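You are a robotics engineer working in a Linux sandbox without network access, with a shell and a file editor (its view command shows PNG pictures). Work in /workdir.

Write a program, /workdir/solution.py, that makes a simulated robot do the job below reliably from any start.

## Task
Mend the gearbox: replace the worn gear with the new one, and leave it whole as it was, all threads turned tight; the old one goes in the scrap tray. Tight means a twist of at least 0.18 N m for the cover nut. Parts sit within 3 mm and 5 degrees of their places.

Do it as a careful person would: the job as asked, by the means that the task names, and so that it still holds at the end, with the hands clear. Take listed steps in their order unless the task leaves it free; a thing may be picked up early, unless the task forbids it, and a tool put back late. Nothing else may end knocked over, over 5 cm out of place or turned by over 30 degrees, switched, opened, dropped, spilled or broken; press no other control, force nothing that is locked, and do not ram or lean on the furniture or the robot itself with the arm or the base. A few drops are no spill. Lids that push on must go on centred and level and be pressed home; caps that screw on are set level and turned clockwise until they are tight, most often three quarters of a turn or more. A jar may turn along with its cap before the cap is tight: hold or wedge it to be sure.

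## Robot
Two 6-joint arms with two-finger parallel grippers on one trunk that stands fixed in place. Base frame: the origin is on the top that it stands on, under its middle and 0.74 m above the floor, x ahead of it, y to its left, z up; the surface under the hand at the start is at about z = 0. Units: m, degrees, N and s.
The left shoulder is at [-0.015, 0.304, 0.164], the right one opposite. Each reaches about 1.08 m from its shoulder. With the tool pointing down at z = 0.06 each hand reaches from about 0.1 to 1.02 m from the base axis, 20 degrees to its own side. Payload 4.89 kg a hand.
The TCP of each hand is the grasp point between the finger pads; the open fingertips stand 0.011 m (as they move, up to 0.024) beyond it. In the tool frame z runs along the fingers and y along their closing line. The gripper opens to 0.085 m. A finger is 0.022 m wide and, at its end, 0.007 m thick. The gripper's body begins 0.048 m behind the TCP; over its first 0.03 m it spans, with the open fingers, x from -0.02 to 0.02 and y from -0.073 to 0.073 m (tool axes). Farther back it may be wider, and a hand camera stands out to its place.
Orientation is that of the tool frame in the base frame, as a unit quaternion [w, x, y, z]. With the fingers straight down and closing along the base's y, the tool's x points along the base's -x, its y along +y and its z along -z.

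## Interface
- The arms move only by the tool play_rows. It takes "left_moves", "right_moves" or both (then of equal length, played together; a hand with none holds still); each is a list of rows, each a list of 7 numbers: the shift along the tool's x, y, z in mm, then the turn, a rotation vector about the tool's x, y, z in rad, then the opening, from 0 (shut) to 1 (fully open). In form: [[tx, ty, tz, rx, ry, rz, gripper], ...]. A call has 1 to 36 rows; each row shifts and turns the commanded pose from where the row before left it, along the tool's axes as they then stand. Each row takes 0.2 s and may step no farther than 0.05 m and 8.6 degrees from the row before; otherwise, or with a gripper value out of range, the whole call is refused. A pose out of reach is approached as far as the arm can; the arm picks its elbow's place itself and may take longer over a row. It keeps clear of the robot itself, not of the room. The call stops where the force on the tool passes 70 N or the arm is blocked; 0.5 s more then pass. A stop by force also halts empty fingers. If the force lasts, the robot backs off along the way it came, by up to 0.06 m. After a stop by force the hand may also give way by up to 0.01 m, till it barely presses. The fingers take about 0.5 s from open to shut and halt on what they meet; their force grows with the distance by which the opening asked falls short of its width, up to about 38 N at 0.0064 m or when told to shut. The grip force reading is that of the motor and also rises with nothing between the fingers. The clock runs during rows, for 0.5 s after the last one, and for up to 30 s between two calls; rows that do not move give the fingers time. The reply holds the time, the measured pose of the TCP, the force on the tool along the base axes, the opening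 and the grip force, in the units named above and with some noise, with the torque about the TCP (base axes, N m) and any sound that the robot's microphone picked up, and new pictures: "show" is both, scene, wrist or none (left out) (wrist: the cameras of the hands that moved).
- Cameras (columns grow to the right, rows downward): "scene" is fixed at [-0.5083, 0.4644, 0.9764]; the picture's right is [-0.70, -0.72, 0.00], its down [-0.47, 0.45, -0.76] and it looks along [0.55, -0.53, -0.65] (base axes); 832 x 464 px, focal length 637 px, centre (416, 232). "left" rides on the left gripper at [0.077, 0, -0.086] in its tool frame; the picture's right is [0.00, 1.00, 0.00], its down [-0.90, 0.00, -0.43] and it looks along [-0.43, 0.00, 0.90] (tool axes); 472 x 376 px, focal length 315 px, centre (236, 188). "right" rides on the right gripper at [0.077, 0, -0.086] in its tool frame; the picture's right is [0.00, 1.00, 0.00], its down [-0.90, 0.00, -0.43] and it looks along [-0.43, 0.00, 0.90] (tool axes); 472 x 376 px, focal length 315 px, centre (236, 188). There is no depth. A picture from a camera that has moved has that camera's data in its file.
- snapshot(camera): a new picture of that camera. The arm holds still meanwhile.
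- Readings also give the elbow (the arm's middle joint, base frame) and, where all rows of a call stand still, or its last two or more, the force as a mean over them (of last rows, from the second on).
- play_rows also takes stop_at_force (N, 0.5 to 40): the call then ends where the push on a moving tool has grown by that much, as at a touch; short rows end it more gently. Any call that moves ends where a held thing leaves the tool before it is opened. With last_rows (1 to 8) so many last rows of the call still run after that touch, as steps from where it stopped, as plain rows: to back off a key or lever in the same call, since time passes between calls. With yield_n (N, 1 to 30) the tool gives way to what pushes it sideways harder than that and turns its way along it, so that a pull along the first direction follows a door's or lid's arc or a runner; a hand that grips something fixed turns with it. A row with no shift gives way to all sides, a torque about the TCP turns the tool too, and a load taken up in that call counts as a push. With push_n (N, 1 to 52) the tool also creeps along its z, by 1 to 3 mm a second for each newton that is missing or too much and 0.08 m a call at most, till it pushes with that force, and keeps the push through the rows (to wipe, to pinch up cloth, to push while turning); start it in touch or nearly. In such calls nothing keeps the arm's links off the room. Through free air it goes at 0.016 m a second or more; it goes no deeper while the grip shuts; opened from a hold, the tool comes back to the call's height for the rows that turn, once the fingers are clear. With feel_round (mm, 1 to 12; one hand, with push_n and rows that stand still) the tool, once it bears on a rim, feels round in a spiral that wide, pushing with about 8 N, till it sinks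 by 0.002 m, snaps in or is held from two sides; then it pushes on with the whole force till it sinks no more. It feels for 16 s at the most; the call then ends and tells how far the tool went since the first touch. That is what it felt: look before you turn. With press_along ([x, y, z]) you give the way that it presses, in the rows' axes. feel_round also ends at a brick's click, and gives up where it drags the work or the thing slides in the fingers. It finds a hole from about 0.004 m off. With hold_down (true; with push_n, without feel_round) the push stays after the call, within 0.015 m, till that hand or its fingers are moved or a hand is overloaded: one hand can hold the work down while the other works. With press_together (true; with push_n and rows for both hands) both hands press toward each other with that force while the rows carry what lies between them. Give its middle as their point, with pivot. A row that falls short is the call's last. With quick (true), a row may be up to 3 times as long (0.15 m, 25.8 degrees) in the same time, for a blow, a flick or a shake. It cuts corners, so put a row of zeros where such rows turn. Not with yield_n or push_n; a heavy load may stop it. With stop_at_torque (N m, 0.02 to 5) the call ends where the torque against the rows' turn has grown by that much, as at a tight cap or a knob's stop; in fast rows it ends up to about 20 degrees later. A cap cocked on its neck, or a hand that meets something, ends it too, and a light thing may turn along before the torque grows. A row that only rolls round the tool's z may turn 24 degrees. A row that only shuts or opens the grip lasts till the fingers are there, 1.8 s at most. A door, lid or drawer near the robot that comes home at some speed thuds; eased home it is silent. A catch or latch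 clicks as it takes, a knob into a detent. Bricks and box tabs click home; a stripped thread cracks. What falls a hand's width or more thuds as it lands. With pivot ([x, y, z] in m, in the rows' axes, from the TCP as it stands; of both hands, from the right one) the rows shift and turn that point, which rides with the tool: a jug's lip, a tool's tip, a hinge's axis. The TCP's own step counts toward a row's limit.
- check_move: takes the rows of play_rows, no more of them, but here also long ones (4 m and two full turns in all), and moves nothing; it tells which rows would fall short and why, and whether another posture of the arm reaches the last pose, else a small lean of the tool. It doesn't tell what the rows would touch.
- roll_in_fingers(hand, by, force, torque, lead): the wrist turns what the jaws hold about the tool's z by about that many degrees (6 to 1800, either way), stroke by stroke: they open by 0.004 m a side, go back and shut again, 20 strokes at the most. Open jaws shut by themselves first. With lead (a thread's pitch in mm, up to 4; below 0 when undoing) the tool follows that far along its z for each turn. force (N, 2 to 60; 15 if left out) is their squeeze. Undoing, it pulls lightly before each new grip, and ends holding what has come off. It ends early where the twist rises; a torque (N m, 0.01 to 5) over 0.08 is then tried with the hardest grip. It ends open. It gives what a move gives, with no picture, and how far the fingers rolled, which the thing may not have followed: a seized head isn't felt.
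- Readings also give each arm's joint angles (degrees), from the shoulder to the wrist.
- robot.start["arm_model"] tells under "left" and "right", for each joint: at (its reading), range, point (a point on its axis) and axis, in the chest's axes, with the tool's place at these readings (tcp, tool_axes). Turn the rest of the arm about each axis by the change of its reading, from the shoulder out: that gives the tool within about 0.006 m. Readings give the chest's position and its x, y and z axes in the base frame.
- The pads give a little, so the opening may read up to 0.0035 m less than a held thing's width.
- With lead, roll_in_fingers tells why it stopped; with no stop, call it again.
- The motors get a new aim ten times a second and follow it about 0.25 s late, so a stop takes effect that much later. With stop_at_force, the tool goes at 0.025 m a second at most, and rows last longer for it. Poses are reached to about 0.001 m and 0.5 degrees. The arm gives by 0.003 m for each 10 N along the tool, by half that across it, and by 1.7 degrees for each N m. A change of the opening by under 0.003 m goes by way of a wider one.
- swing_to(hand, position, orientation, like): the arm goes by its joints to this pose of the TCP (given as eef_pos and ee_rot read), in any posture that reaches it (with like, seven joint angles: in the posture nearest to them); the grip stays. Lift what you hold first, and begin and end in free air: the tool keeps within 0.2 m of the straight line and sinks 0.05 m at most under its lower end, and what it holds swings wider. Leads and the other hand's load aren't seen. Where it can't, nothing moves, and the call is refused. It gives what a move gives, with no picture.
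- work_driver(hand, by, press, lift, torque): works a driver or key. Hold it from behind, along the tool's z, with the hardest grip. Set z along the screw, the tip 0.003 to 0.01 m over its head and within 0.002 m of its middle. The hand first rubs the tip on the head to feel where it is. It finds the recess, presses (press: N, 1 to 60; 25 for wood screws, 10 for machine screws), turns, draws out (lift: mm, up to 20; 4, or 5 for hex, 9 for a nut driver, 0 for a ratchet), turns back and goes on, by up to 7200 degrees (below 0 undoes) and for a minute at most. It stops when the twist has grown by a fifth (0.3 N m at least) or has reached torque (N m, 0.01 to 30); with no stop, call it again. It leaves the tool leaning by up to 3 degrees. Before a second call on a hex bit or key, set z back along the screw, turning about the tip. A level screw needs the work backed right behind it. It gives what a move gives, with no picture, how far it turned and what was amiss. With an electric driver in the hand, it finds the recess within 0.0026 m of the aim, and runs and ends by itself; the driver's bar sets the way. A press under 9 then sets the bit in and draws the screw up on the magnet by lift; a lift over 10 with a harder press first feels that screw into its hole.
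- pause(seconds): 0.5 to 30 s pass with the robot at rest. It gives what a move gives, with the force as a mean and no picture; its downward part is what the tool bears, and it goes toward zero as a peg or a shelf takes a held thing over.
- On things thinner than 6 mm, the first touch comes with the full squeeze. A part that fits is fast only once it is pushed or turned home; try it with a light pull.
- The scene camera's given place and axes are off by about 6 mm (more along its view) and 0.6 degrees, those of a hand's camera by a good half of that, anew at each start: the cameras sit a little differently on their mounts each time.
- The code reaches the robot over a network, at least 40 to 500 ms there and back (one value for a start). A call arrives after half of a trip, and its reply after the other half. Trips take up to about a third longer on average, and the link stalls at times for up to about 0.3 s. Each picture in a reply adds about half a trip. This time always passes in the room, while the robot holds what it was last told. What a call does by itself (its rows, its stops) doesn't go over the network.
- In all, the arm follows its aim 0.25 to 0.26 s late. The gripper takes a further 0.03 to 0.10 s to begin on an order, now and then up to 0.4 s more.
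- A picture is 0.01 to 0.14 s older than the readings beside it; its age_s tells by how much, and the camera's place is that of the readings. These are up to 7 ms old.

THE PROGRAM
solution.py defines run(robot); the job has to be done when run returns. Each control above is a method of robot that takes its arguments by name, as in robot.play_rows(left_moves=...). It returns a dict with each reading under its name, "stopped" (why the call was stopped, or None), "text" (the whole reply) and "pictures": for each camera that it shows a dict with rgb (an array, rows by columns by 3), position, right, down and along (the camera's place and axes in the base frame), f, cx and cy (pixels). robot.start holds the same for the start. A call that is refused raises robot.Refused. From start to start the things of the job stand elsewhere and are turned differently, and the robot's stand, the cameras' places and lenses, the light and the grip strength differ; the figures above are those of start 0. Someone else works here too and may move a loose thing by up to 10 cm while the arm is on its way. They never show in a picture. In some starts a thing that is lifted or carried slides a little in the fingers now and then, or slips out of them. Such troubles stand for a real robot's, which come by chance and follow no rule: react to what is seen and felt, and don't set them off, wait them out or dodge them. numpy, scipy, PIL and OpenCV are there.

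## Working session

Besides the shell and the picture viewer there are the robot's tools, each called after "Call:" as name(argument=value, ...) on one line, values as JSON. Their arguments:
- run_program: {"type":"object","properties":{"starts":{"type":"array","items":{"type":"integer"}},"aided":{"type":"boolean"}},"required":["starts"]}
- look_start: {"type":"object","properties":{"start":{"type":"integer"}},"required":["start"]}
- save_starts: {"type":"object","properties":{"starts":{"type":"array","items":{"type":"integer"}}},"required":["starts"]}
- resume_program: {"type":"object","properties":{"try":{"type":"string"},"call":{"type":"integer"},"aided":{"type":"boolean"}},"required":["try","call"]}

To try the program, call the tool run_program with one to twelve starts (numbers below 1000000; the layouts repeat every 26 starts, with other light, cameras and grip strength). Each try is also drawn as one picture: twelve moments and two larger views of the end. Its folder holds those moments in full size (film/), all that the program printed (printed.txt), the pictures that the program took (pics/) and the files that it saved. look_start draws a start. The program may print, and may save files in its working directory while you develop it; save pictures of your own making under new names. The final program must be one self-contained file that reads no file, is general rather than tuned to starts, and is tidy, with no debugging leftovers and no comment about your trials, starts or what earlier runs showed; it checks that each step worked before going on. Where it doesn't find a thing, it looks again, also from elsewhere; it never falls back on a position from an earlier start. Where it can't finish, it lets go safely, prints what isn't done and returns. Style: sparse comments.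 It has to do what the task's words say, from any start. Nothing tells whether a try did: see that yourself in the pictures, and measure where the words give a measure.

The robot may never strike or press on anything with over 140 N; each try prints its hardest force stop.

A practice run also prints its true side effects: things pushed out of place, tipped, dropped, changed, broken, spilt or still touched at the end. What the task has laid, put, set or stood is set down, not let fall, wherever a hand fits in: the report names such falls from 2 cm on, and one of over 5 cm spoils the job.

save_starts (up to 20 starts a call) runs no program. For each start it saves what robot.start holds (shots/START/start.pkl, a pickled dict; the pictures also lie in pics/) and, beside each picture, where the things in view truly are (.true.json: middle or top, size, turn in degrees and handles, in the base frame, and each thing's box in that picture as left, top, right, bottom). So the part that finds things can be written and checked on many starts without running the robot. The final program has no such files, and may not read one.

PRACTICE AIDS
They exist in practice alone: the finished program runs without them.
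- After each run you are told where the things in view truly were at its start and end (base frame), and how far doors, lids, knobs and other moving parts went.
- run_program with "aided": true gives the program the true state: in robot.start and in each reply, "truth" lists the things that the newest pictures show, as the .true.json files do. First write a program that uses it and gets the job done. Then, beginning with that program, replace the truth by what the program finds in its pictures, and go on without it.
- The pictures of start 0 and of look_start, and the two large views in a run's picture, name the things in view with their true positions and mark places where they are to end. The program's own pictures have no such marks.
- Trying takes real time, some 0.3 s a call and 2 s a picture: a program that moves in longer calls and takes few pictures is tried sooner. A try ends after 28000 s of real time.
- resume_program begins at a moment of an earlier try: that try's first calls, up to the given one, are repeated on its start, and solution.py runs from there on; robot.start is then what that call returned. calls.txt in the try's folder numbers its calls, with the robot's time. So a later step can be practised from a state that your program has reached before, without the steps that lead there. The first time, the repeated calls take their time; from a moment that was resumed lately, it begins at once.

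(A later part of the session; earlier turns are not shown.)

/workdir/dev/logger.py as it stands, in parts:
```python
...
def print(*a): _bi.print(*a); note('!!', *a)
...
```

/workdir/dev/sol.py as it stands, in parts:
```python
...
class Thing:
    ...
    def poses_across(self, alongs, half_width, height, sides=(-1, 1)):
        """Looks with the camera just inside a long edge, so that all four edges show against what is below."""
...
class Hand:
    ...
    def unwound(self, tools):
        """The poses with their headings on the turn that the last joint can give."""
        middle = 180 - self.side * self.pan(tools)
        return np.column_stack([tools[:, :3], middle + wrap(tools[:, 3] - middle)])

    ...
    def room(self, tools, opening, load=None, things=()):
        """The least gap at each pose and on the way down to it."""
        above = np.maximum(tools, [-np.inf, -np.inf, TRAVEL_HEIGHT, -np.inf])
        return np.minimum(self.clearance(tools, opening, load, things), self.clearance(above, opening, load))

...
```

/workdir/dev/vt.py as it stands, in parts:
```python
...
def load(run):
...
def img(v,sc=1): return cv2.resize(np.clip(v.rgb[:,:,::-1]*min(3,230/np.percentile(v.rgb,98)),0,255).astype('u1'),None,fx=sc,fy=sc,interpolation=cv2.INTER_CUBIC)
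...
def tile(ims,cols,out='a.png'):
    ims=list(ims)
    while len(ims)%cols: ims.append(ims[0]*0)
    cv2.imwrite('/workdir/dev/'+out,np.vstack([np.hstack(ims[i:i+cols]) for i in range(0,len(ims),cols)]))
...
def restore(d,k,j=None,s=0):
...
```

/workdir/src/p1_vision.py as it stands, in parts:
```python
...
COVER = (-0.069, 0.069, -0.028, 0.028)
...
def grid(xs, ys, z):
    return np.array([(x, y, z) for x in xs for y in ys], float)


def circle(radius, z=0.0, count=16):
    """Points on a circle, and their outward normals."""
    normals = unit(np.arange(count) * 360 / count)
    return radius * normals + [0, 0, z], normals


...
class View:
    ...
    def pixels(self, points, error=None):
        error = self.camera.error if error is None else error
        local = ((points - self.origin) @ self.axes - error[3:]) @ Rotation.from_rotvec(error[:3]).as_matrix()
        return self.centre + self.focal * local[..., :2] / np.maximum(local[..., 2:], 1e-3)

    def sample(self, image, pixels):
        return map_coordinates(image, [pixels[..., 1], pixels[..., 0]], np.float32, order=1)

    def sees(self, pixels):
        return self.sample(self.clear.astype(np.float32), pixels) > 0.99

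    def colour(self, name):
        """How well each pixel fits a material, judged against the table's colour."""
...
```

View /workdir/dev/a.png

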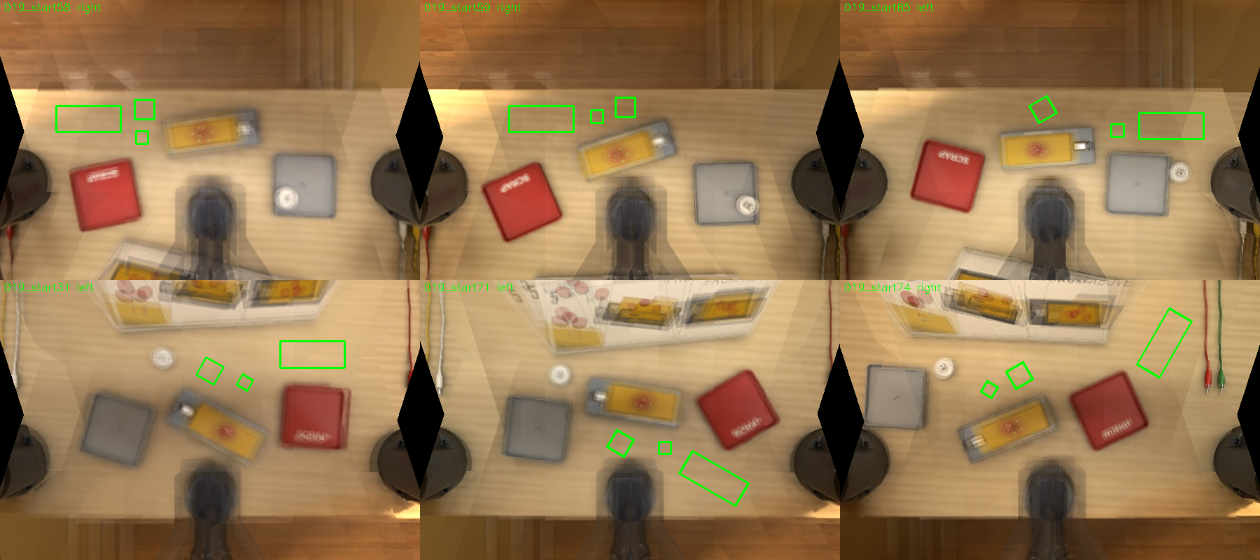

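Call:
run_program(starts=[78,79,80,81,82,86,87,89,90,92], aided=true)

```text
start 78: the program ran to its end; ended at 401 s after 209 calls; force stops 0; side effects: none; picture: runs/020_start78/film.png
truly, at the start (base frame, m): gearbox housing middle [0.138, -0.063, 0.029], turned -81.0 degrees; new gear middle [0.164, 0.144, 0.013], turned -39.0 degrees; gearbox cover middle [0.141, -0.081, 0.04], turned -81.0 degrees; cover nut middle [0.141, -0.081, 0.054], turned -81.0 degrees; gearbox leaflet middle [0.454, -0.09, 0.133], turned -83.0 degrees; green jack plug middle [0.538, -0.509, 0.006], turned -90.0 degrees; red jack plug middle [0.538, -0.481, 0.006], turned -90.0 degrees; green patch lead middle [0.385, -0.51, 0.003]; red patch lead middle [0.385, -0.48, 0.003]; green jack plug middle [0.232, -0.509, 0.006], turned -90.0 degrees; red jack plug middle [0.232, -0.481, 0.006], turned -90.0 degrees
truly, at the end (base frame, m): gearbox housing middle [0.138, -0.063, 0.029], turned -82.0 degrees; new gear middle [0.164, 0.144, 0.013], turned -39.0 degrees; idler gear middle [0.231, -0.002, 0.007], turned -90.0 degrees; gearbox cover middle [0.266, -0.178, 0.008], turned -90.0 degrees; cover nut middle [0.209, -0.074, 0.007], turned -25.0 degrees; worn gear middle [0.142, -0.267, 0.013], turned -75.0 degrees; scrap tray top [0.136, -0.265, 0.004], turned -85.0 degrees; scrap tray middle [0.136, -0.265, 0.006], turned -85.0 degrees; gearbox leaflet middle [0.454, -0.09, 0.133], turned -83.0 degrees
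DROP take_off cover nut at 69 box frame [ 2.8 68.8  7. ] tilt 0
Trouble: the cover nut slipped out of the fingers.
Trouble: the new gear is not to be found.
~~~~^^^^^^^^^^^^^^^^
  File "solution.py", line 1325, in _attempt
    return _att(self, step, *a)
  File "solution.py", line 1228, in attempt
    self.recover()
    ~~~~~~~~~~~~^^
  File "solution.py", line 1282, in g
    r = f(self, *a, **k)
  File "solution.py", line 1212, in recover
    self.locate(self.box if thing in self.parts and thing.seated else thing)
    ~~~~~~~~~~~^^^^^^^^^^^^^^^^^^^^^^^^^^^^^^^^^^^^^^^^^^^^^^^^^^^^^^^^^^^^^
  File "solution.py", line 1282, in g
    r = f(self, *a, **k)
  File "solution.py", line 908, in locate
    view = self.inspect(thing) or (None if self.hand.load else self.search(thing))
                                                               ~~~~~~~~~~~^^^^^^^
  File "solution.py", line 1387, in search
    if NS[CUR[0]] > 1: raise RuntimeError('second search')
                       ^^^^^^^^^^^^^^^^^^^^^^^^^^^^^^^^^^^
RuntimeError: second search

clock 400.5 calls 209 cpu 56

start 79: the program ran to its end; ended at 379 s after 203 calls; force stops 0; side effects: none; picture: runs/020_start79/film.png
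truly, at the start (base frame, m): gearbox housing middle [0.137, 0.1, 0.029], turned -95.0 degrees; new gear middle [0.235, 0.166, 0.009], turned 54.0 degrees; gearbox cover middle [0.136, 0.082, 0.04], turned -95.0 degrees; cover nut middle [0.136, 0.082, 0.054], turned -95.0 degrees; scrap tray top [0.14, -0.117, 0.004], turned -101.0 degrees; white jack plug middle [0.538, 0.511, 0.006], turned -90.0 degrees; gearbox leaflet middle [0.415, 0.062, 0.133], turned -100.0 degrees; yellow jack plug middle [0.538, 0.541, 0.006], turned -90.0 degrees; blue jack plug middle [0.538, 0.571, 0.006], turned -90.0 degrees; white patch lead middle [0.385, 0.51, 0.003]; yellow patch lead middle [0.385, 0.54, 0.003]; blue patch lead middle [0.385, 0.57, 0.003]
truly, at the end (base frame, m): gearbox housing middle [0.137, 0.099, 0.029], turned -95.0 degrees; new gear middle [0.235, 0.166, 0.009], turned 54.0 degrees; gearbox cover middle [0.111, 0.11, 0.036], turned -79.0 degrees; cover nut middle [0.184, 0.073, 0.009], turned -61.0 degrees; worn gear middle [0.137, 0.107, 0.028], turned -95.0 degrees; scrap tray top [0.14, -0.117, 0.004], turned -101.0 degrees; scrap tray middle [0.14, -0.117, 0.006], turned -101.0 degrees; spares tray middle [0.189, 0.318, 0.006], turned -84.0 degrees; gearbox leaflet middle [0.415, 0.062, 0.133], turned -100.0 degrees; white jack plug middle [0.232, 0.511, 0.006], turned -90.0 degrees
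DROP take_off cover nut at 52 box frame [ 3.8 49.1  9. ] tilt 32
Trouble: the cover nut slipped out of the fingers.
DROP take_off cover at 15 box frame [-26.7 -26.9  36. ] tilt 46
Trouble: the cover slipped out of the fingers.
Trouble: the cover is not to be found.
~~~~^^^^^^^^^^^^^^^^
  File "solution.py", line 1325, in _attempt
    return _att(self, step, *a)
  File "solution.py", line 1228, in attempt
    self.recover()
    ~~~~~~~~~~~~^^
  File "solution.py", line 1282, in g
    r = f(self, *a, **k)
  File "solution.py", line 1212, in recover
    self.locate(self.box if thing in self.parts and thing.seated else thing)
    ~~~~~~~~~~~^^^^^^^^^^^^^^^^^^^^^^^^^^^^^^^^^^^^^^^^^^^^^^^^^^^^^^^^^^^^^
  File "solution.py", line 1282, in g
    r = f(self, *a, **k)
  File "solution.py", line 908, in locate
    view = self.inspect(thing) or (None if self.hand.load else self.search(thing))
                                                               ~~~~~~~~~~~^^^^^^^
  File "solution.py", line 1387, in search
    if NS[CUR[0]] > 1: raise RuntimeError('second search')
                       ^^^^^^^^^^^^^^^^^^^^^^^^^^^^^^^^^^^
RuntimeError: second search

clock 379.1 calls 203 cpu 41

start 80: the program ran to its end; ended at 626 s after 378 calls; force stops 0; side effects: none; picture: runs/020_start80/film.png
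truly, at the start (base frame, m): gearbox housing middle [0.174, -0.006, 0.029], turned -99.0 degrees; gearbox cover middle [0.171, -0.024, 0.04], turned -99.0 degrees; cover nut middle [0.171, -0.024, 0.054], turned -99.0 degrees; scrap tray top [0.163, -0.227, 0.004], turned -119.0 degrees; red jack plug middle [0.538, -0.431, 0.006], turned -90.0 degrees; green jack plug middle [0.538, -0.459, 0.006], turned -90.0 degrees; red patch lead middle [0.385, -0.43, 0.003]; green patch lead middle [0.385, -0.46, 0.003]; gearbox leaflet middle [0.421, -0.036, 0.133], turned -78.0 degrees; white jack plug middle [0.538, 0.411, 0.006], turned -90.0 degrees; yellow jack plug middle [0.538, 0.441, 0.006], turned -90.0 degrees; white patch lead middle [0.385, 0.41, 0.003]; blue jack plug middle [0.538, 0.471, 0.006], turned -90.0 degrees; yellow patch lead middle [0.385, 0.44, 0.003]; scrap tray middle [0.163, -0.227, 0.006], turned -119.0 degrees
truly, at the end (base frame, m): gearbox housing middle [0.175, -0.005, 0.029], turned -99.0 degrees; new gear middle [0.176, 0.003, 0.028], turned -114.0 degrees; idler gear middle [0.032, -0.138, 0.007], turned -38.0 degrees; gearbox cover middle [0.287, -0.104, 0.015], turned -100.0 degrees; cover nut middle [0.264, -0.047, 0.007], turned -91.0 degrees; worn gear middle [0.162, -0.224, 0.013], turned -105.0 degrees; scrap tray top [0.163, -0.227, 0.004], turned -119.0 degrees; scrap tray middle [0.163, -0.227, 0.006], turned -119.0 degrees; spares tray middle [0.143, 0.191, 0.006], turned -90.0 degrees; gearbox leaflet middle [0.421, -0.036, 0.133], turned -78.0 degrees; red jack plug middle [0.232, -0.431, 0.006], turned -90.0 degrees; green jack plug middle [0.232, -0.459, 0.006], turned -90.0 degrees; red patch lead middle [0.385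, -0.43, 0.003]
Trouble: the left hand did not get there (None).
DROP take_off cover nut at 57 box frame [ 9.7 93.5  7. ] tilt 180
Trouble: the cover nut slipped out of the fingers.
DROP take_off cover at 43 box frame [ 62.4 125.1  15. ] tilt 172
Trouble: the cover slipped out of the fingers.
DROP take_off idler at 57 box frame [ 65.4 -78.9   7. ] tilt 180
Trouble: the idler slipped out of the fingers.
Trouble: the fingers missed the idler.
Trouble: the idler is out of reach.
Trouble: the idler is out of reach.
Trouble: the idler is out of reach.
Trouble: the idler is out of reach.
Trouble: the idler is out of reach.
Not done: put on the idler; put on the cover; put on the cover nut; tighten the cover nut.
clock 625.8 calls 378 cpu 60

start 81: the program ran to its end; ended at 323 s after 158 calls; force stops 0; side effects: none; picture: runs/020_start81/film.png
truly, at the start (base frame, m): gearbox housing middle [0.217, -0.031, 0.029], turned -54.0 degrees; new gear middle [0.182, 0.151, 0.013], turned 158.0 degrees; gearbox cover middle [0.228, -0.046, 0.04], turned -54.0 degrees; cover nut middle [0.228, -0.046, 0.054], turned -54.0 degrees; scrap tray top [0.183, -0.23, 0.004], turned -80.0 degrees; gearbox leaflet middle [0.466, -0.014, 0.133], turned -98.0 degrees; red jack plug middle [0.538, -0.431, 0.006], turned -90.0 degrees; green jack plug middle [0.538, -0.459, 0.006], turned -90.0 degrees; red patch lead middle [0.385, -0.43, 0.003]; green patch lead middle [0.385, -0.46, 0.003]; white jack plug middle [0.538, 0.411, 0.006], turned -90.0 degrees
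truly, at the end (base frame, m): gearbox housing middle [0.218, -0.031, 0.029], turned -53.0 degrees; new gear middle [0.182, 0.151, 0.013], turned 158.0 degrees; gearbox cover middle [0.229, -0.045, 0.04], turned -53.0 degrees; cover nut middle [0.18, -0.132, 0.007], turned 44.0 degrees; scrap tray top [0.183, -0.23, 0.004], turned -80.0 degrees; scrap tray middle [0.183, -0.23, 0.006], turned -80.0 degrees; red jack plug middle [0.232, -0.431, 0.006], turned -90.0 degrees; spares tray middle [0.173, 0.178, 0.006], turned -123.0 degrees; gearbox leaflet middle [0.466, -0.014, 0.133], turned -98.0 degrees; green jack plug middle [0.232, -0.459, 0.006], turned -90.0 degrees; red patch lead middle [0.385, -0.43, 0.003]; green patch lead middle [0.385, -0.46, 0.003]
DROP take_off cover nut at 42 box frame [ 39.8 -91.1   7. ] tilt 180
Trouble: the cover nut slipped out of the fingers.
Trouble: the cover nut is not to be found.
~~~~^^^^^^^^^^^^^^^^
  File "solution.py", line 1325, in _attempt
    return _att(self, step, *a)
  File "solution.py", line 1228, in attempt
    self.recover()
    ~~~~~~~~~~~~^^
  File "solution.py", line 1282, in g
    r = f(self, *a, **k)
  File "solution.py", line 1212, in recover
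    self.locate(self.box if thing in self.parts and thing.seated else thing)
    ~~~~~~~~~~~^^^^^^^^^^^^^^^^^^^^^^^^^^^^^^^^^^^^^^^^^^^^^^^^^^^^^^^^^^^^^
  File "solution.py", line 1282, in g
    r = f(self, *a, **k)
  File "solution.py", line 908, in locate
    view = self.inspect(thing) or (None if self.hand.load else self.search(thing))
                                                               ~~~~~~~~~~~^^^^^^^
  File "solution.py", line 1387, in search
    if NS[CUR[0]] > 1: raise RuntimeError('second search')
                       ^^^^^^^^^^^^^^^^^^^^^^^^^^^^^^^^^^^
RuntimeError: second search

clock 323.0 calls 158 cpu 34

start 82: the program ran to its end; ended at 182 s after 77 calls; force stops 0; side effects: none; picture: runs/020_start82/film.png
truly, at the start (base frame, m): gearbox housing middle [0.206, -0.021, 0.029], turned -68.0 degrees; new gear middle [0.237, 0.181, 0.009], turned 115.0 degrees; gearbox cover middle [0.212, -0.038, 0.04], turned -68.0 degrees; cover nut middle [0.212, -0.038, 0.054], turned -68.0 degrees; scrap tray top [0.165, -0.217, 0.004], turned -95.0 degrees; gearbox leaflet middle [0.462, -0.003, 0.133], turned -85.0 degrees; red jack plug middle [0.538, -0.431, 0.006], turned -90.0 degrees; green jack plug middle [0.538, -0.459, 0.006], turned -90.0 degrees; red patch lead middle [0.385, -0.43, 0.003]; green patch lead middle [0.385, -0.46, 0.003]; red jack plug middle [0.232, -0.431, 0.006], turned -90.0 degrees; green jack plug middle [0.232, -0.459, 0.006], turned -90.0 degrees; scrap tray middle [0.165, -0.217, 0.006], turned -95.0 degrees
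truly, at the end (base frame, m): gearbox housing middle [0.206, -0.021, 0.029], turned -68.0 degrees; new gear middle [0.237, 0.181, 0.009], turned 115.0 degrees; gearbox cover middle [0.212, -0.038, 0.04], turned -68.0 degrees; cover nut middle [0.212, -0.038, 0.054], turned -68.0 degrees; scrap tray top [0.165, -0.217, 0.004], turned -95.0 degrees; gearbox leaflet middle [0.462, -0.003, 0.133], turned -85.0 degrees; spares tray middle [0.15, 0.17, 0.006], turned -95.0 degrees; scrap tray middle [0.165, -0.217, 0.006], turned -95.0 degrees; red jack plug middle [0.232, -0.431, 0.006], turned -90.0 degrees
Trouble: the right camera could not be checked.
Trouble: the right camera could not be checked.
Trouble: the right camera could not be checked.
Trouble: the right camera could not be checked.
Trouble: the right camera could not be checked.
Trouble: the right camera could not be checked.
Not done: find the things; take off the cover nut; take off the cover; take off the idler; put the worn gear in the scrap tray; put on the new gear; put on the idler; put on the cover; put on the cover nut; tighten the cover nut.
clock 181.8 calls 77 cpu 38

start 86: the program ran to its end; ended at 328 s after 159 calls; force stops 0; side effects: none; picture: runs/020_start86/film.png
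truly, at the start (base frame, m): gearbox housing middle [0.179, -0.006, 0.029], turned -103.0 degrees; new gear middle [0.189, 0.222, 0.013], turned -22.0 degrees; gearbox cover middle [0.175, -0.024, 0.04], turned -103.0 degrees; cover nut middle [0.175, -0.024, 0.054], turned -103.0 degrees; scrap tray top [0.156, -0.203, 0.004], turned -100.0 degrees; gearbox leaflet middle [0.454, -0.037, 0.133], turned -78.0 degrees; red jack plug middle [0.538, -0.431, 0.006], turned -90.0 degrees; green jack plug middle [0.538, -0.459, 0.006], turned -90.0 degrees; red patch lead middle [0.385, -0.43, 0.003]; green patch lead middle [0.385, -0.46, 0.003]; white jack plug middle [0.538, 0.411, 0.006], turned -90.0 degrees; yellow jack plug middle [0.538, 0.441, 0.006], turned -90.0 degrees; white patch lead middle [0.385, 0.41, 0.003]; blue jack plug middle [0.538, 0.471, 0.006], turned -90.0 degrees; yellow patch lead middle [0.385, 0.44, 0.003]; scrap tray middle [0.156, -0.203, 0.006], turned -100.0 degrees
truly, at the end (base frame, m): gearbox housing middle [0.179, -0.006, 0.029], turned -103.0 degrees; new gear middle [0.189, 0.222, 0.013], turned -22.0 degrees; gearbox cover middle [0.175, -0.023, 0.04], turned -103.0 degrees; cover nut middle [0.195, -0.034, 0.059], turned -114.0 degrees; scrap tray top [0.156, -0.203, 0.004], turned -100.0 degrees; scrap tray middle [0.156, -0.203, 0.006], turned -100.0 degrees; spares tray middle [0.155, 0.187, 0.006], turned -84.0 degrees; gearbox leaflet middle [0.454, -0.037, 0.133], turned -78.0 degrees; red jack plug middle [0.232, -0.431, 0.006], turned -90.0 degrees; green jack plug middle [0.232, -0.459, 0.006], turned -90.0 degrees
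DROP take_off cover nut at 6 box frame [ 5.7 21.9 59. ] tilt 90
Trouble: the cover nut slipped out of the fingers.
Trouble: the cover nut is not to be found.
~~~~^^^^^^^^^^^^^^^^
  File "solution.py", line 1325, in _attempt
    return _att(self, step, *a)
  File "solution.py", line 1228, in attempt
    self.recover()
    ~~~~~~~~~~~~^^
  File "solution.py", line 1282, in g
    r = f(self, *a, **k)
  File "solution.py", line 1212, in recover
    self.locate(self.box if thing in self.parts and thing.seated else thing)
    ~~~~~~~~~~~^^^^^^^^^^^^^^^^^^^^^^^^^^^^^^^^^^^^^^^^^^^^^^^^^^^^^^^^^^^^^
  File "solution.py", line 1282, in g
    r = f(self, *a, **k)
  File "solution.py", line 908, in locate
    view = self.inspect(thing) or (None if self.hand.load else self.search(thing))
                                                               ~~~~~~~~~~~^^^^^^^
  File "solution.py", line 1387, in search
    if NS[CUR[0]] > 1: raise RuntimeError('second search')
                       ^^^^^^^^^^^^^^^^^^^^^^^^^^^^^^^^^^^
RuntimeError: second search

clock 328.0 calls 159 cpu 34

start 87: the program ran to its end; ended at 482 s after 267 calls; force stops 0; side effects: none; picture: runs/020_start87/film.png
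truly, at the start (base frame, m): gearbox housing middle [0.201, -0.009, 0.029], turned -79.0 degrees; new gear middle [0.096, -0.006, 0.009], turned -23.0 degrees; gearbox cover middle [0.205, -0.027, 0.04], turned -79.0 degrees; cover nut middle [0.205, -0.027, 0.054], turned -79.0 degrees; scrap tray top [0.07, -0.212, 0.004], turned -108.0 degrees; gearbox leaflet middle [0.406, -0.046, 0.133], turned -96.0 degrees; red jack plug middle [0.488, -0.431, 0.006], turned -90.0 degrees; green jack plug middle [0.488, -0.459, 0.006], turned -90.0 degrees; red patch lead middle [0.335, -0.43, 0.003]; green patch lead middle [0.335, -0.46, 0.003]; white jack plug middle [0.488, 0.411, 0.006], turned -90.0 degrees; yellow jack plug middle [0.488, 0.441, 0.006], turned -90.0 degrees; blue jack plug middle [0.488, 0.471, 0.006], turned -90.0 degrees; white patch lead middle [0.335, 0.41, 0.003]
truly, at the end (base frame, m): gearbox housing middle [0.201, -0.008, 0.029], turned -79.0 degrees; new gear middle [0.199, 0.0, 0.028], turned -57.0 degrees; idler gear middle [0.251, 0.013, 0.014], turned -94.0 degrees; gearbox cover middle [0.21, -0.216, 0.008], turned -90.0 degrees; cover nut middle [0.131, -0.094, 0.007], turned -82.0 degrees; worn gear middle [0.069, -0.211, 0.013], turned -94.0 degrees; scrap tray top [0.07, -0.212, 0.004], turned -108.0 degrees; gearbox leaflet middle [0.406, -0.046, 0.133], turned -96.0 degrees; spares tray middle [0.087, 0.193, 0.006], turned -89.0 degrees; scrap tray middle [0.07, -0.212, 0.006], turned -108.0 degrees; white jack plug middle [0.182, 0.411, 0.006], turned -90.0 degrees; white patch lead middle [0.335, 0.41, 0.003]; yellow jack plug middle [0.182, 0.441, 0.006], turned -90.0 degrees; yellow patch lead middle [0.335, 0.44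, 0.003]; blue jack plug middle [0.182, 0.471, 0.006], turned -90.0 degrees; blue patch lead middle [0.335, 0.47, 0.003]
DROP take_off idler at 52 box frame [-29.3  52.1  14. ] tilt 22
Trouble: the idler slipped out of the fingers.
Trouble: the idler is out of reach.
Trouble: the idler is out of reach.
Trouble: the idler is out of reach.
Trouble: the idler is out of reach.
Trouble: the idler is out of reach.
Trouble: the idler is out of reach.
Not done: put on the idler; put on the cover; put on the cover nut; tighten the cover nut.
clock 481.8 calls 267 cpu 45

start 89: the program ran to its end; ended at 377 s after 180 calls; force stops 0; side effects: none; picture: runs/020_start89/film.png
truly, at the start (base frame, m): gearbox housing middle [0.201, -0.016, 0.029], turned -116.0 degrees; new gear middle [0.101, 0.185, 0.013], turned -130.0 degrees; gearbox cover middle [0.193, -0.033, 0.04], turned -116.0 degrees; cover nut middle [0.193, -0.033, 0.054], turned -116.0 degrees; scrap tray top [0.188, -0.226, 0.004], turned -75.0 degrees; gearbox leaflet middle [0.466, -0.021, 0.133], turned -85.0 degrees; red jack plug middle [0.538, -0.431, 0.006], turned -90.0 degrees; green jack plug middle [0.538, -0.459, 0.006], turned -90.0 degrees; red patch lead middle [0.385, -0.43, 0.003]; green patch lead middle [0.385, -0.46, 0.003]; white jack plug middle [0.538, 0.411, 0.006], turned -90.0 degrees; red jack plug middle [0.232, -0.431, 0.006], turned -90.0 degrees; yellow jack plug middle [0.538, 0.441, 0.006], turned -90.0 degrees; white patch lead middle [0.385, 0.41, 0.003]
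truly, at the end (base frame, m): gearbox housing middle [0.201, -0.016, 0.029], turned -117.0 degrees; new gear middle [0.101, 0.185, 0.013], turned -130.0 degrees; idler gear middle [0.193, -0.032, 0.035], turned -117.0 degrees; gearbox cover middle [0.162, -0.042, 0.037], turned -131.0 degrees; cover nut middle [0.242, -0.077, 0.007], turned -15.0 degrees; scrap tray top [0.188, -0.226, 0.004], turned -75.0 degrees; scrap tray middle [0.188, -0.226, 0.006], turned -75.0 degrees; gearbox leaflet middle [0.466, -0.021, 0.133], turned -85.0 degrees; spares tray middle [0.143, 0.177, 0.006], turned -90.0 degrees; red jack plug middle [0.232, -0.431, 0.006], turned -90.0 degrees; green jack plug middle [0.232, -0.459, 0.006], turned -90.0 degrees; red patch lead middle [0.385, -0.43, 0.003]; green patch lead middle [0.385, -0.46, 0.003]
DROP take_off cover nut at 67 box frame [17.7 64.2  7. ] tilt 0
Trouble: the cover nut slipped out of the fingers.
DROP take_off cover at 5 box frame [ 22.9 -22.9  37. ] tilt 42
Trouble: the cover slipped out of the fingers.
Trouble: the cover is not to be found.
~~~~^^^^^^^^^^^^^^^^
  File "solution.py", line 1325, in _attempt
    return _att(self, step, *a)
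  File "solution.py", line 1228, in attempt
    self.recover()
    ~~~~~~~~~~~~^^
  File "solution.py", line 1282, in g
    r = f(self, *a, **k)
  File "solution.py", line 1212, in recover
    self.locate(self.box if thing in self.parts and thing.seated else thing)
    ~~~~~~~~~~~^^^^^^^^^^^^^^^^^^^^^^^^^^^^^^^^^^^^^^^^^^^^^^^^^^^^^^^^^^^^^
  File "solution.py", line 1282, in g
    r = f(self, *a, **k)
  File "solution.py", line 908, in locate
    view = self.inspect(thing) or (None if self.hand.load else self.search(thing))
                                                               ~~~~~~~~~~~^^^^^^^
  File "solution.py", line 1387, in search
    if NS[CUR[0]] > 1: raise RuntimeError('second search')
                       ^^^^^^^^^^^^^^^^^^^^^^^^^^^^^^^^^^^
RuntimeError: second search

clock 377.0 calls 180 cpu 40

start 90: the program ran to its end; ended at 463 s after 251 calls; force stops 0; side effects: none; picture: runs/020_start90/film.png
truly, at the start (base frame, m): gearbox housing middle [0.182, -0.015, 0.029], turned -109.0 degrees; new gear middle [0.15, 0.207, 0.013], turned -153.0 degrees; gearbox cover middle [0.176, -0.032, 0.04], turned -109.0 degrees; cover nut middle [0.176, -0.032, 0.054], turned -109.0 degrees; scrap tray top [0.191, -0.246, 0.004], turned -68.0 degrees; gearbox leaflet middle [0.457, 0.017, 0.133], turned -98.0 degrees; red jack plug middle [0.538, -0.431, 0.006], turned -90.0 degrees; green jack plug middle [0.538, -0.459, 0.006], turned -90.0 degrees; red patch lead middle [0.385, -0.43, 0.003]; spares tray middle [0.189, 0.187, 0.006], turned -85.0 degrees; green patch lead middle [0.385, -0.46, 0.003]; white jack plug middle [0.538, 0.411, 0.006], turned -90.0 degrees; white patch lead middle [0.385, 0.41, 0.003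]; yellow jack plug middle [0.538, 0.441, 0.006], turned -90.0 degrees; yellow patch lead middle [0.385, 0.44, 0.003]; blue jack plug middle [0.538, 0.471, 0.006], turned -90.0 degrees
truly, at the end (base frame, m): gearbox housing middle [0.181, -0.014, 0.029], turned -109.0 degrees; new gear middle [0.15, 0.207, 0.013], turned -153.0 degrees; idler gear middle [0.252, -0.054, 0.007], turned 180.0 degrees; gearbox cover middle [0.081, -0.048, 0.008], turned -124.0 degrees; cover nut middle [0.241, -0.11, 0.007], turned -158.0 degrees; worn gear middle [0.216, -0.059, 0.017], turned -120.0 degrees; scrap tray top [0.191, -0.246, 0.004], turned -68.0 degrees; scrap tray middle [0.191, -0.246, 0.006], turned -68.0 degrees
DROP take_off cover at 51 box frame [ 45.8 -83.8   8. ] tilt 180
Trouble: the cover slipped out of the fingers.
DROP discard worn gear at 48 box frame [13.2 47.7 17. ] tilt 28
Trouble: the worn gear slipped out of the fingers.
Trouble: the worn gear is not to be found.
~~~~^^^^^^^^^^^^^^^^
  File "solution.py", line 1325, in _attempt
    return _att(self, step, *a)
  File "solution.py", line 1228, in attempt
    self.recover()
    ~~~~~~~~~~~~^^
  File "solution.py", line 1282, in g
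    r = f(self, *a, **k)
  File "solution.py", line 1212, in recover
    self.locate(self.box if thing in self.parts and thing.seated else thing)
    ~~~~~~~~~~~^^^^^^^^^^^^^^^^^^^^^^^^^^^^^^^^^^^^^^^^^^^^^^^^^^^^^^^^^^^^^
  File "solution.py", line 1282, in g
    r = f(self, *a, **k)
  File "solution.py", line 908, in locate
    view = self.inspect(thing) or (None if self.hand.load else self.search(thing))
                                                               ~~~~~~~~~~~^^^^^^^
  File "solution.py", line 1387, in search
    if NS[CUR[0]] > 1: raise RuntimeError('second search')
                       ^^^^^^^^^^^^^^^^^^^^^^^^^^^^^^^^^^^
RuntimeError: second search

clock 463.4 calls 251 cpu 62

start 92: the program ran to its end; ended at 537 s after 283 calls; force stops 0; side effects: none; picture: runs/020_start92/film.png
truly, at the start (base frame, m): gearbox housing middle [0.126, 0.095, 0.029], turned -81.0 degrees; new gear middle [0.24, 0.171, 0.009], turned 127.0 degrees; gearbox cover middle [0.128, 0.077, 0.04], turned -81.0 degrees; gearbox leaflet middle [0.418, 0.128, 0.133], turned -94.0 degrees; white patch lead middle [0.385, 0.51, 0.003]; yellow patch lead middle [0.385, 0.54, 0.003]; blue patch lead middle [0.385, 0.57, 0.003]; white jack plug middle [0.538, 0.511, 0.006], turned -90.0 degrees; yellow jack plug middle [0.538, 0.541, 0.006], turned -90.0 degrees; blue jack plug middle [0.538, 0.571, 0.006], turned -90.0 degrees; spares tray middle [0.192, 0.314, 0.006], turned -95.0 degrees
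truly, at the end (base frame, m): gearbox housing middle [0.124, 0.094, 0.029], turned -81.0 degrees; idler gear middle [0.29, -0.193, 0.007], turned -91.0 degrees; gearbox cover middle [0.206, 0.072, 0.019], turned -69.0 degrees; worn gear middle [0.168, 0.043, 0.023], turned -92.0 degrees; scrap tray top [0.165, -0.104, 0.004], turned -100.0 degrees; scrap tray middle [0.165, -0.104, 0.006], turned -100.0 degrees; spares tray middle [0.192, 0.314, 0.006], turned -95.0 degrees; gearbox leaflet middle [0.418, 0.128, 0.133], turned -94.0 degrees; red jack plug middle [0.232, -0.331, 0.006], turned -90.0 degrees; green jack plug middle [0.232, -0.359, 0.006], turned -90.0 degrees
DROP take_off cover at 15 box frame [16.6 77.5 19. ] tilt 165
Trouble: the cover slipped out of the fingers.
DROP discard worn gear at 67 box frame [39.3 35.5 23. ] tilt 22
Trouble: the worn gear slipped out of the fingers.
Trouble: the worn gear is out of reach.
Trouble: the worn gear is out of reach.
Trouble: the worn gear is out of reach.
Trouble: the worn gear is out of reach.
Trouble: the worn gear is out of reach.
Not done: put the worn gear in the scrap tray; put on the new gear; put on the idler; put on the cover; put on the cover nut; tighten the cover nut.
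clock 537.3 calls 283 cpu 69
```

```bash
cd /workdir; head -48 runs/020_start82/trace.txt | cut -c1-170; echo; awk '/== STEP put_on new/,0' runs/020_start78/trace.txt | cut -c1-170 | head -42; grep -B6 "did not get there" runs/020_start80/trace.txt | cut -c1-250
```

```text
== STEP get_ready after call 0 clock 0
   #1 1s l r1  [466.4  87.3 379.9] az180.0 t0.1 F [-0.7, -0.1, 0.2] T -0.01 w85.1 
   #2 2s r r4  [ 500.7 -255.5  380.9] az180.0 t0.1 F [0.0, -1.2, -0.3] T 0.03 w85.3 
use right
   #4 5s l r6  [268.7  -2.7 419.9] az180.0 t0.1 F [-0.2, -0.1, -1.5] T 0.02 w85.1 
   #5 8s l r13  [ -5.7 162.3 707.2] az180.0 t0.0 F [-0.8, -0.1, -0.5] T -0.02 w85.1 
== STEP check_cameras after call 5 clock 8.3
use right
survey 
   #7 12s r r15 show=wrist [161.3  62.3 378.8] az89.9 t0.1 F [0.4, -0.3, 0.7] T 0.0 w0.0 
   #9 16s r r13 show=wrist [158.3  59.  380.3] az-179.8 t0.1 F [-0.2, 1.1, 0.3] T 0.01 w0.0 
   #11 20s r r13 show=wrist [160.3  60.  380.8] az-90.2 t0.3 F [0.2, 0.5, 0.1] T -0.02 w0.0 
   #13 24s r r13 show=wrist [158.7  59.8 378.9] az-0.1 t0.2 F [-0.5, 0.3, -0.3] T 0.0 w0.0 
    match 0.92
  > spot leaflet True [170. -40.   0.   6.] err [  3.4 -11.2] 1.0
    match 0.85
  > spot gearbox True [214. -40.   0. 295.] err [ 1.3 -2.3] 3.0
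    match 0.91
  > spot scrap tray True [ 166. -220.    0.   84.] err [ 1. -3.] 179.0
    match 0.81
  > spot new gear True [238. 180.   0.   0.] err [ 1. -1.] -115.0
calibrate
   #15 34s r r21 show=wrist [250.8  22.1 221.2] az-154.7 t0.2 F [0.8, 0.2, -0.2] T -0.01 w85.2 
   #17 36s r r4 show=wrist [268.2 -15.9 140.4] az-155.2 t0.4 F [0.7, 0.3, 0.3] T 0.01 w85.2 
!! Trouble: the right camera could not be checked.
recover
use right
survey 
   #19 41s r r21 show=wrist [160.4  59.1 380.4] az0.2 t0.2 F [0.4, 0.3, -0.2] T -0.01 w0.0 
   #21 45s r r13 show=wrist [160.3  61.3 380. ] az-89.9 t0.3 F [0.1, 0.7, 0.1] T 0.02 w0.0 
   #23 48s r r13 show=wrist [159.9  59.4 380.4] az179.9 t0.5 F [0.1, 0.1, 0.3] T -0.01 w0.0 
   #25 52s r r13 show=wrist [160.3  59.4 380.2] az90.0 t0.3 F [-0.4, 0.2, -0.2] T -0.02 w0.0 
    match 0.94
  > spot leaflet True [170. -38.   0.   6.] err [ 3.4 -9.2] 1.0
    match 0.86
  > spot gearbox True [214. -40.   0. 295.] err [ 1.3 -2.3] 3.0
    match 0.91
  > spot scrap tray True [ 166. -220.    0.   84.] err [ 1. -3.] 179.0
    match 0.81
  > spot new gear True [238. 180.   0.   0.] err [ 1. -1.] -115.0
calibrate
   #27 63s r r16 show=wrist [249.1  22.1 219.7] az-155.2 t0.3 F [0.1, -0.4, -0.6] T -0.02 w85.0 
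   #29 65s r r3 show=wrist [266.5 -16.5 141.8] az-154.8 t0.3 F [0.4, 0.6, 0.2] T -0.02 w85.0 
!! Trouble: the right camera could not be checked.
recover
use right
survey 
   #31 70s r r21 show=wrist [164.3  60.4 378.4] az0.0 t0.2 F [0.2, 0.4, -1.4] T 0.02 w0.1 

== STEP put_on new gear after call 171 clock 294.8
locate gearbox
   #173 297s l r6 show=wrist [190.7 -81.2 138.9] az-171.3 t0.3 F [0.3, 0.0, -0.2] T -0.02 w85.1 
    outline 1.00
  > measure gearbox True [140.4 -80.8   0.  278.4] err [-0.1 -0. ] 0.4
approach new gear gearbox
locate new gear
   #175 303s l r24 show=wrist [589.3 227.7 101.2] az-165.1 t0.2 F [1.5, 0.6, -0.4] T -0.01 w85.1 
    teeth 0.11 [537.2 212.4  10. ]
    teeth 0.21 [530.1 149.3  10. ]
  > measure new gear False [534. 216.   0.   0.] err [370.  72.] 39.0
   #177 312s l r26 show=wrist [481.7 247.9  99.3] az-30.1 t0.3 F [-0.6, -0.5, -0.3] T -0.01 w85.1 
    teeth 0.14 [541.5 201.2  10. ]
    teeth 0.19 [511.1 149.1  10. ]
  > measure new gear False [534. 216.   0.   0.] err [370.  72.] 39.0
survey 
   #179 319s l r16 show=wrist [159.4 -61.6 379.3] az-89.9 t0.2 F [0.2, -1.7, -0.2] T 0.04 w0.0 
   #181 323s l r13 show=wrist [163.8 -61.9 382.2] az180.0 t0.1 F [0.1, 0.1, -0.7] T -0.03 w0.0 
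   #183 326s l r13 show=wrist [159.9 -59.7 379.7] az90.2 t0.3 F [-0.2, -0.3, -0.4] T -0.01 w0.0 
   #185 330s l r13 show=wrist [160.4 -59.3 380.4] az-0.3 t0.3 F [0.8, 1.0, 0.5] T -0.01 w0.0 
    match 0.96
  > spot leaflet True [ 164. -122.    0.    6.] err [4.3 4.1] -1.0
    match 0.66
  > spot new gear True [558. 232.   0.   0.] err [394.  88.] 39.0
   #187 341s l r32 show=wrist [609.  248.2  99.7] az-164.8 t0.1 F [-0.1, 0.4, 1.5] T 0.01 w85.1 
    teeth 0.11 [548.  231.2  10. ]
    teeth 0.15 [550.4 177.2  10. ]
  > measure new gear False [558. 232.   0.   0.] err [394.  88.] 39.0
   #189 349s l r20 show=wrist [510.5 259.6  98.2] az-30.0 t0.4 F [0.4, 0.2, 0.5] T 0.03 w85.1 
    teeth 0.13 [572.7 218.6  10. ]
    teeth 0.22 [621.1 300.8  10. ]
  > measure new gear False [558. 232.   0.   0.] err [394.  88.] 39.0
    match 0.62
  > spot new gear True [114.   8.   0.   0.] err [ -50. -136.] 39.0
   #191 359s l r29 show=wrist [167.5  -5.   98.6] az164.9 t0.2 F [-0.1, 0.6, -0.6] T 0.01 w85.1 
    teeth 0.26 [119.5  -4.7  10. ]
    teeth 0.33 [118.1 -32.4  10. ]
  > measure new gear False [114.   8.   0.   0.] err [ -50. -136.] 39.0
   #193 368s l r25 show=wrist [ 60.1  22.2 101.2] az-14.9 t0.3 F [0.2, 0.0, -0.5] T 0.0 w85.1 
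    teeth 0.25 [123.8   4.3  10. ]
    teeth 0.35 [151.1 -49.3  10. ]
  > measure new gear False [114.   8.   0.   0.] err [ -50. -136.] 39.0
  > spot leaflet True [134. -92.   0.  12.] err [3.  5.6] 0.0
locate gearbox
   #46 95s l r7 show=wrist [228.4 -43.6 136.6] az170.6 t0.2 F [0.3, 0.4, -0.4] T -0.04 w85.4 
    outline 1.00
  > measure gearbox True [171.  -23.5   0.  261. ] err [-0.2  0.2] -0.0
   #48 97s l r3  [166.9 -21.3 106.9] az165.3 t0.0 F [-0.1, -0.7, 0.9] T -0.03 w39.9 
!! Trouble: the left hand did not get there (None).
```

```bash
cd /workdir/dev; grep -E "spot new gear" -B1 ../runs/020_start78/trace.txt | head -8; cat > t28.py <<'E'
from vt import *
d,V=load('020_start78'); ims=[]
S=[v for v in V if v.e['tool'][2]>.3][:8]
for v in S:
    print(v.n,v.e['hand'],v.camera.wood.round(2).tolist())
    p=v.pixels(np.array([[.164,.144,.014],[.164,.175,.004]])); print(v.sees(p), [ (v.logs[int(q[1]),int(q[0])]-v.camera.wood).round(2).tolist() for q in p if 0<q[0]<470 and 0<q[1]<375])
tile([img(v) for v in S[:2]+S[4:6]]+[np.dstack([v.colour('white')*255]*3).astype('u1') for v in S[:2]+S[4:6]],4)
E
python3 t28.py
```

```text
    match 0.95
  > spot new gear True [166. 144.   0.   0.] err [2. 0.] 39.0
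--
    match 0.70
  > spot new gear True [534. 216.   0.   0.] err [370.  72.] 39.0
--
    match 0.66
  > spot new gear True [558. 232.   0.   0.] err [394.  88.] 39.0
7 right [0.17000000178813934, 0.33000001311302185, 4.710000038146973]
[ True  True] [[-0.10000000149011612, -0.1899999976158142, 0.10999999940395355], [-0.11999999731779099, -0.23000000417232513, -0.30000001192092896]]
9 right [0.17000000178813934, 0.33000001311302185, 4.710000038146973]
[ True  True] [[-0.07000000029802322, -0.15000000596046448, -0.10999999940395355], [-0.10999999940395355, -0.2199999988079071, -0.33000001311302185]]
11 right [0.17000000178813934, 0.33000001311302185, 4.710000038146973]
[ True  True] [[-0.10999999940395355, -0.1899999976158142, 0.11999999731779099], [-0.11999999731779099, -0.2199999988079071, -0.2199999988079071]]
13 right [0.17000000178813934, 0.33000001311302185, 4.710000038146973]
[ True  True] [[-0.09000000357627869, -0.18000000715255737, 0.07000000029802322], [-0.10000000149011612, -0.20000000298023224, -0.3199999928474426]]
28 left [0.20000000298023224, 0.3100000023841858, 4.699999809265137]
[ True  True] [[-0.019999999552965164, -0.05999999865889549, -0.5899999737739563], [-0.03999999910593033, -0.10000000149011612, -0.7900000214576721]]
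30 left [0.20000000298023224, 0.3100000023841858, 4.699999809265137]
[False False] []
32 left [0.20000000298023224, 0.3100000023841858, 4.699999809265137]
[ True  True] [[-0.05999999865889549, -0.12999999523162842, -0.46000000834465027], [-0.05999999865889549, -0.15000000596046448, -0.7799999713897705]]
34 left [0.20000000298023224, 0.3100000023841858, 4.699999809265137]
[False False] [[-0.03999999910593033, -0.10999999940395355, -0.4300000071525574], [0.27000001072883606, 0.33000001311302185, -1.7699999809265137]]
```

View /workdir/dev/a.png

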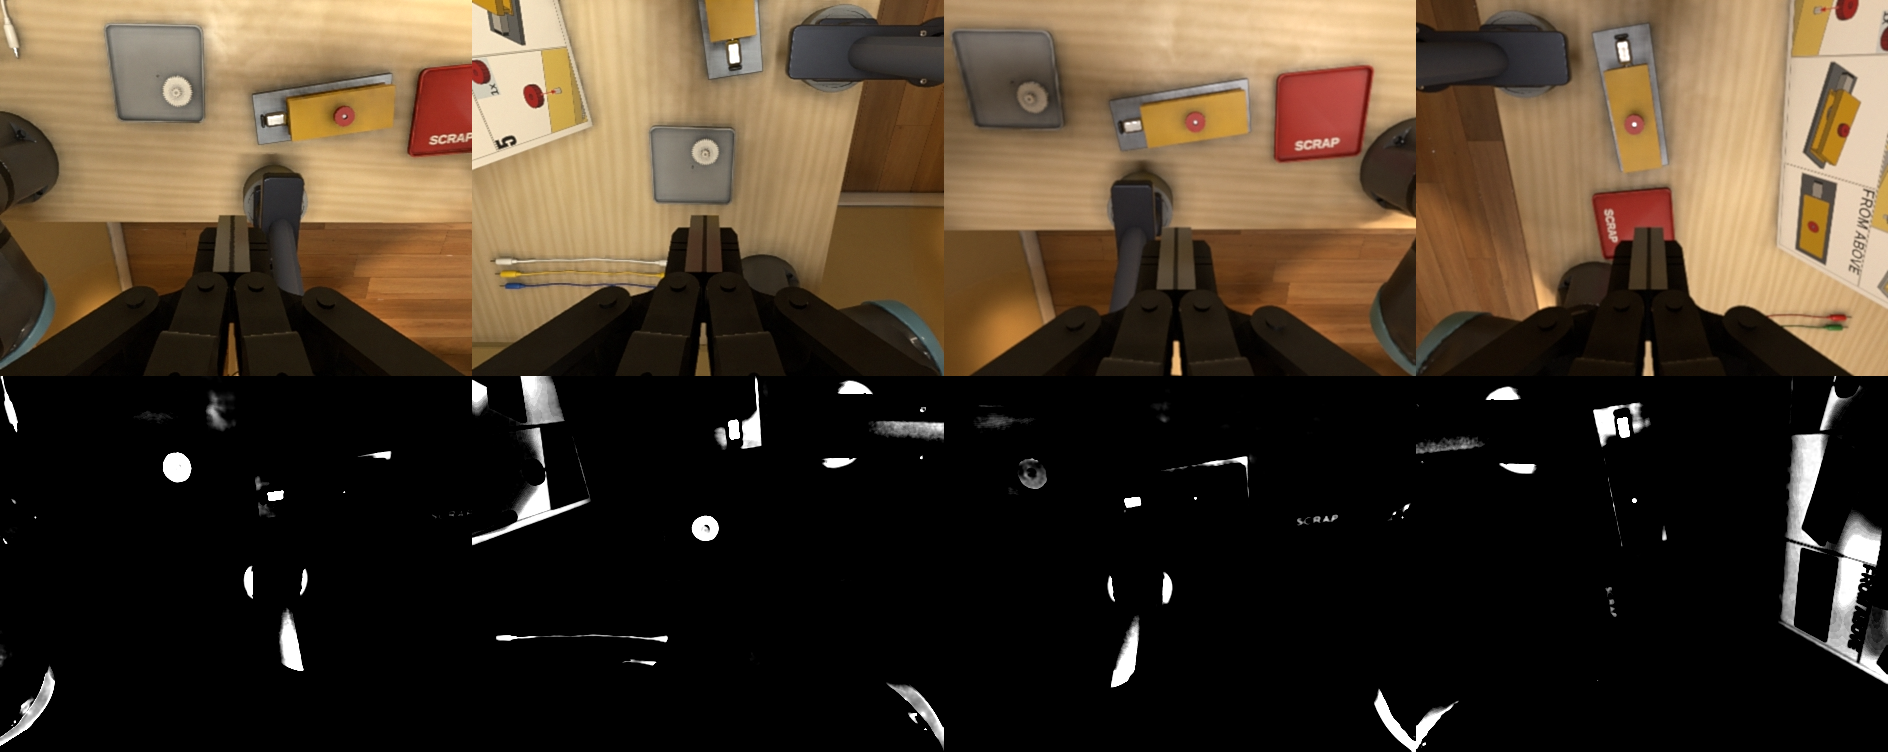

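```bash
cd /workdir/dev; cat > t29.py <<'E'
from vt import *
import os
d,V=load('020_start82'); j=restore(d,1); h=j.hand; print(h.name,h.span)
j.leaflet.pose=np.array([.17,-.04,0,6]); j.box.pose=np.array([.214,-.04,0,295]); h.pose=np.array([.16,.06,.38,0])
for side in (1,-1):
  for rise in (0,.08):
    t,c=j.box.poses_across([-rise/2,rise/2],COVER[3],.14+rise,[side]); t=h.unwound(t)
    r=h.room(t,.085); lf=j.leaflet.pose; j.leaflet.pose=None; r2=h.room(t,.085); j.leaflet.pose=lf
    print(side,rise,t[:15:3,3],(r[:15]*1000).round(),(r2[:15]*1000).round())
pts={}
for run in sorted(os.listdir('../runs')):
    if run[:3]<'017': continue
    d,V=load(run)
    for v in V:
        if v.e['load']: continue
        for t in v.e['truth'] or []:
            if t['name'] in('new gear','worn gear','idler gear') and t['tilt']<3 and t['centre'][2]<.015:
                c=np.array(t['centre']); c[2]+=.001; px=v.pixels(c+circle(.014)[0])
                if v.sees(px).all() and np.linalg.norm(c-v.origin)<.6:
                    L=v.logs-v.camera.wood; rg,gb,l=[np.median(v.sample(L[...,i],px)) for i in range(3)]
                    pts.setdefault(t['name'],[]).append((-rg-gb,l,v.e['tool'][2]>.3,rg,gb))
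        # wood
        if v.e['tool'][2]>.3:
            P=grid(np.arange(.08,.25,.02),np.arange(-.3,.3,.02),0); px=v.pixels(P); px=px[v.sees(px)]
            L=v.logs-v.camera.wood; a=np.stack([v.sample(L[...,i],px) for i in range(3)],1)
            pts.setdefault('all',[]).extend([(-x[0]-x[1],x[2],1,x[0],x[1]) for x in a[::3]])
pickle.dump(pts,open('pts.pkl','wb'))
im=np.full((700,1100,3),255,'u1'); P=lambda c,l:(int(450+c*500),int(170-l*330))
for c in np.arange(-.8,1.3,.2): cv2.line(im,P(c,-2),P(c,1),(220,220,220)); cv2.putText(im,'%.1f'%c,(P(c,0)[0],690),0,.4,0)
for l in np.arange(-1.5,.6,.25): cv2.line(im,P(-1,l),P(2,l),(220,220,220)); cv2.putText(im,'%.2f'%l,(0,P(0,l)[1]),0,.4,0)
for n,col in (('all',(150,150,150)),('new gear',(0,160,0)),('worn gear',(0,0,220)),('idler gear',(220,0,0))):
    for p in pts[n]: cv2.circle(im,P(p[0],p[1]),1 if n=='all' else 3,col,1 if p[2] else -1)
cv2.imwrite('a.png',im)
E
time python3 t29.py
```

```text
right 0.5081
1 0 [385. 372. 398. 359.  51.] [  -28.   -46.   -58.   -17.   -35.   -48.   -35.   -52.   -64.    -2.   -21.   -35. -1000. -1000. -1000.] [  -28.   -46.   -58.   -17.   -35.   -48.   -35.   -52.   -64.    -2.   -21.   -35. -1000. -1000. -1000.]
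1 0.08 [385. 372. 398. 359. 411.] [  -37.   -46.   -51.   -24.   -34.   -39.   -45.   -54.   -58.    -9.   -19.   -25. -1000. -1000. -1000.] [  -37.   -46.   -51.   -24.   -34.   -39.   -45.   -54.   -58.    -9.   -19.   -25. -1000. -1000. -1000.]
-1 0 [205. 192. 218. 179. 231.] [32. 37. 25. 33. 29. 17. 31. 37. 30. 33. 20.  9. 32. 38. 34.] [52. 37. 25. 44. 29. 17. 59. 43. 30. 35. 20.  9. 63. 47. 34.]
-1 0.08 [205. 192. 218. 179. 231.] [42. 33. 28. 33. 24. 19. 46. 41. 35. 22. 14.  9. 47. 46. 40.] [42. 33. 28. 33. 24. 19. 50. 41. 35. 22. 14.  9. 55. 46. 40.]
real	0m24.107s
user	0m21.020s
sys	0m2.678s
```

View /workdir/dev/a.png

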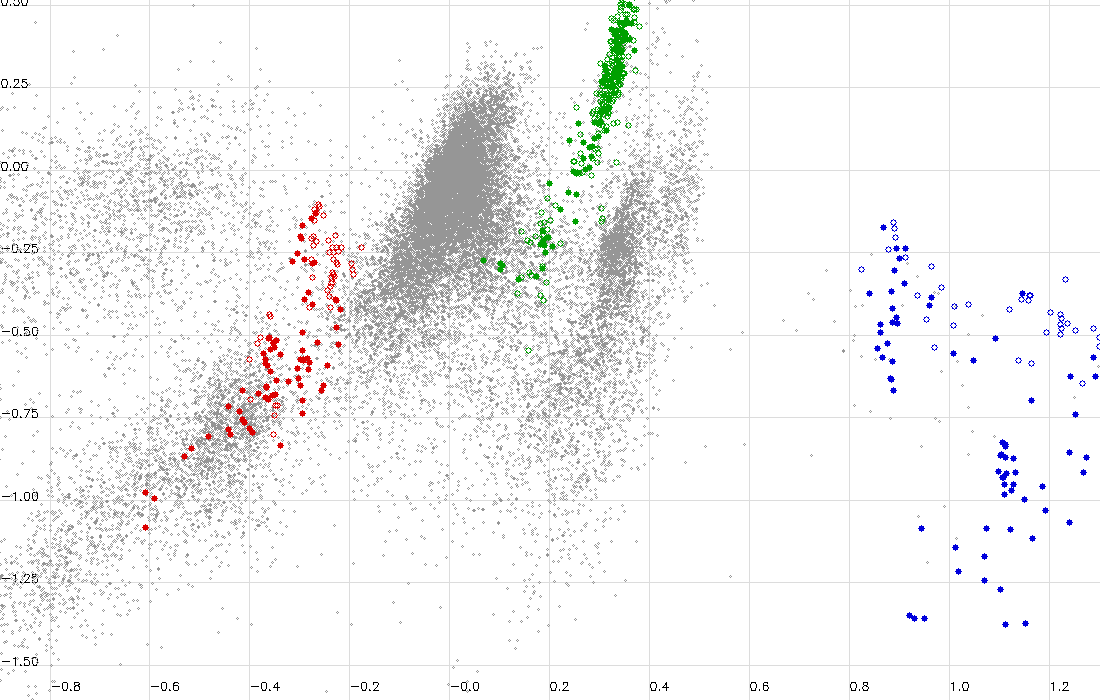

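```bash
cd /workdir/dev; cat > t30.py <<'E'
from vt import *
import os
ims=[]
for run in sorted(os.listdir('../runs')):
    if run[:3]!='020': continue
    d,V=load(run)
    for o in d.get('odd',[]):
        a,name,T,box,seated,b=o
        for v in (V[a:b]*2)[:2]:
            c=v.pixels(np.array(T['centre'])); r=130 if name=='cover' else 75
            im=cv2.resize(cv2.getRectSubPix(img(v),(2*r,2*r),tuple(map(float,c))),(225,225),interpolation=cv2.INTER_CUBIC)
            cv2.putText(im,'%s %s %d'%(run[-2:],name,T['tilt']),(3,14),0,.45,(0,255,0)); ims.append(im)
tile(ims,8)
E
python3 t30.py
```

```text
(no output)
```

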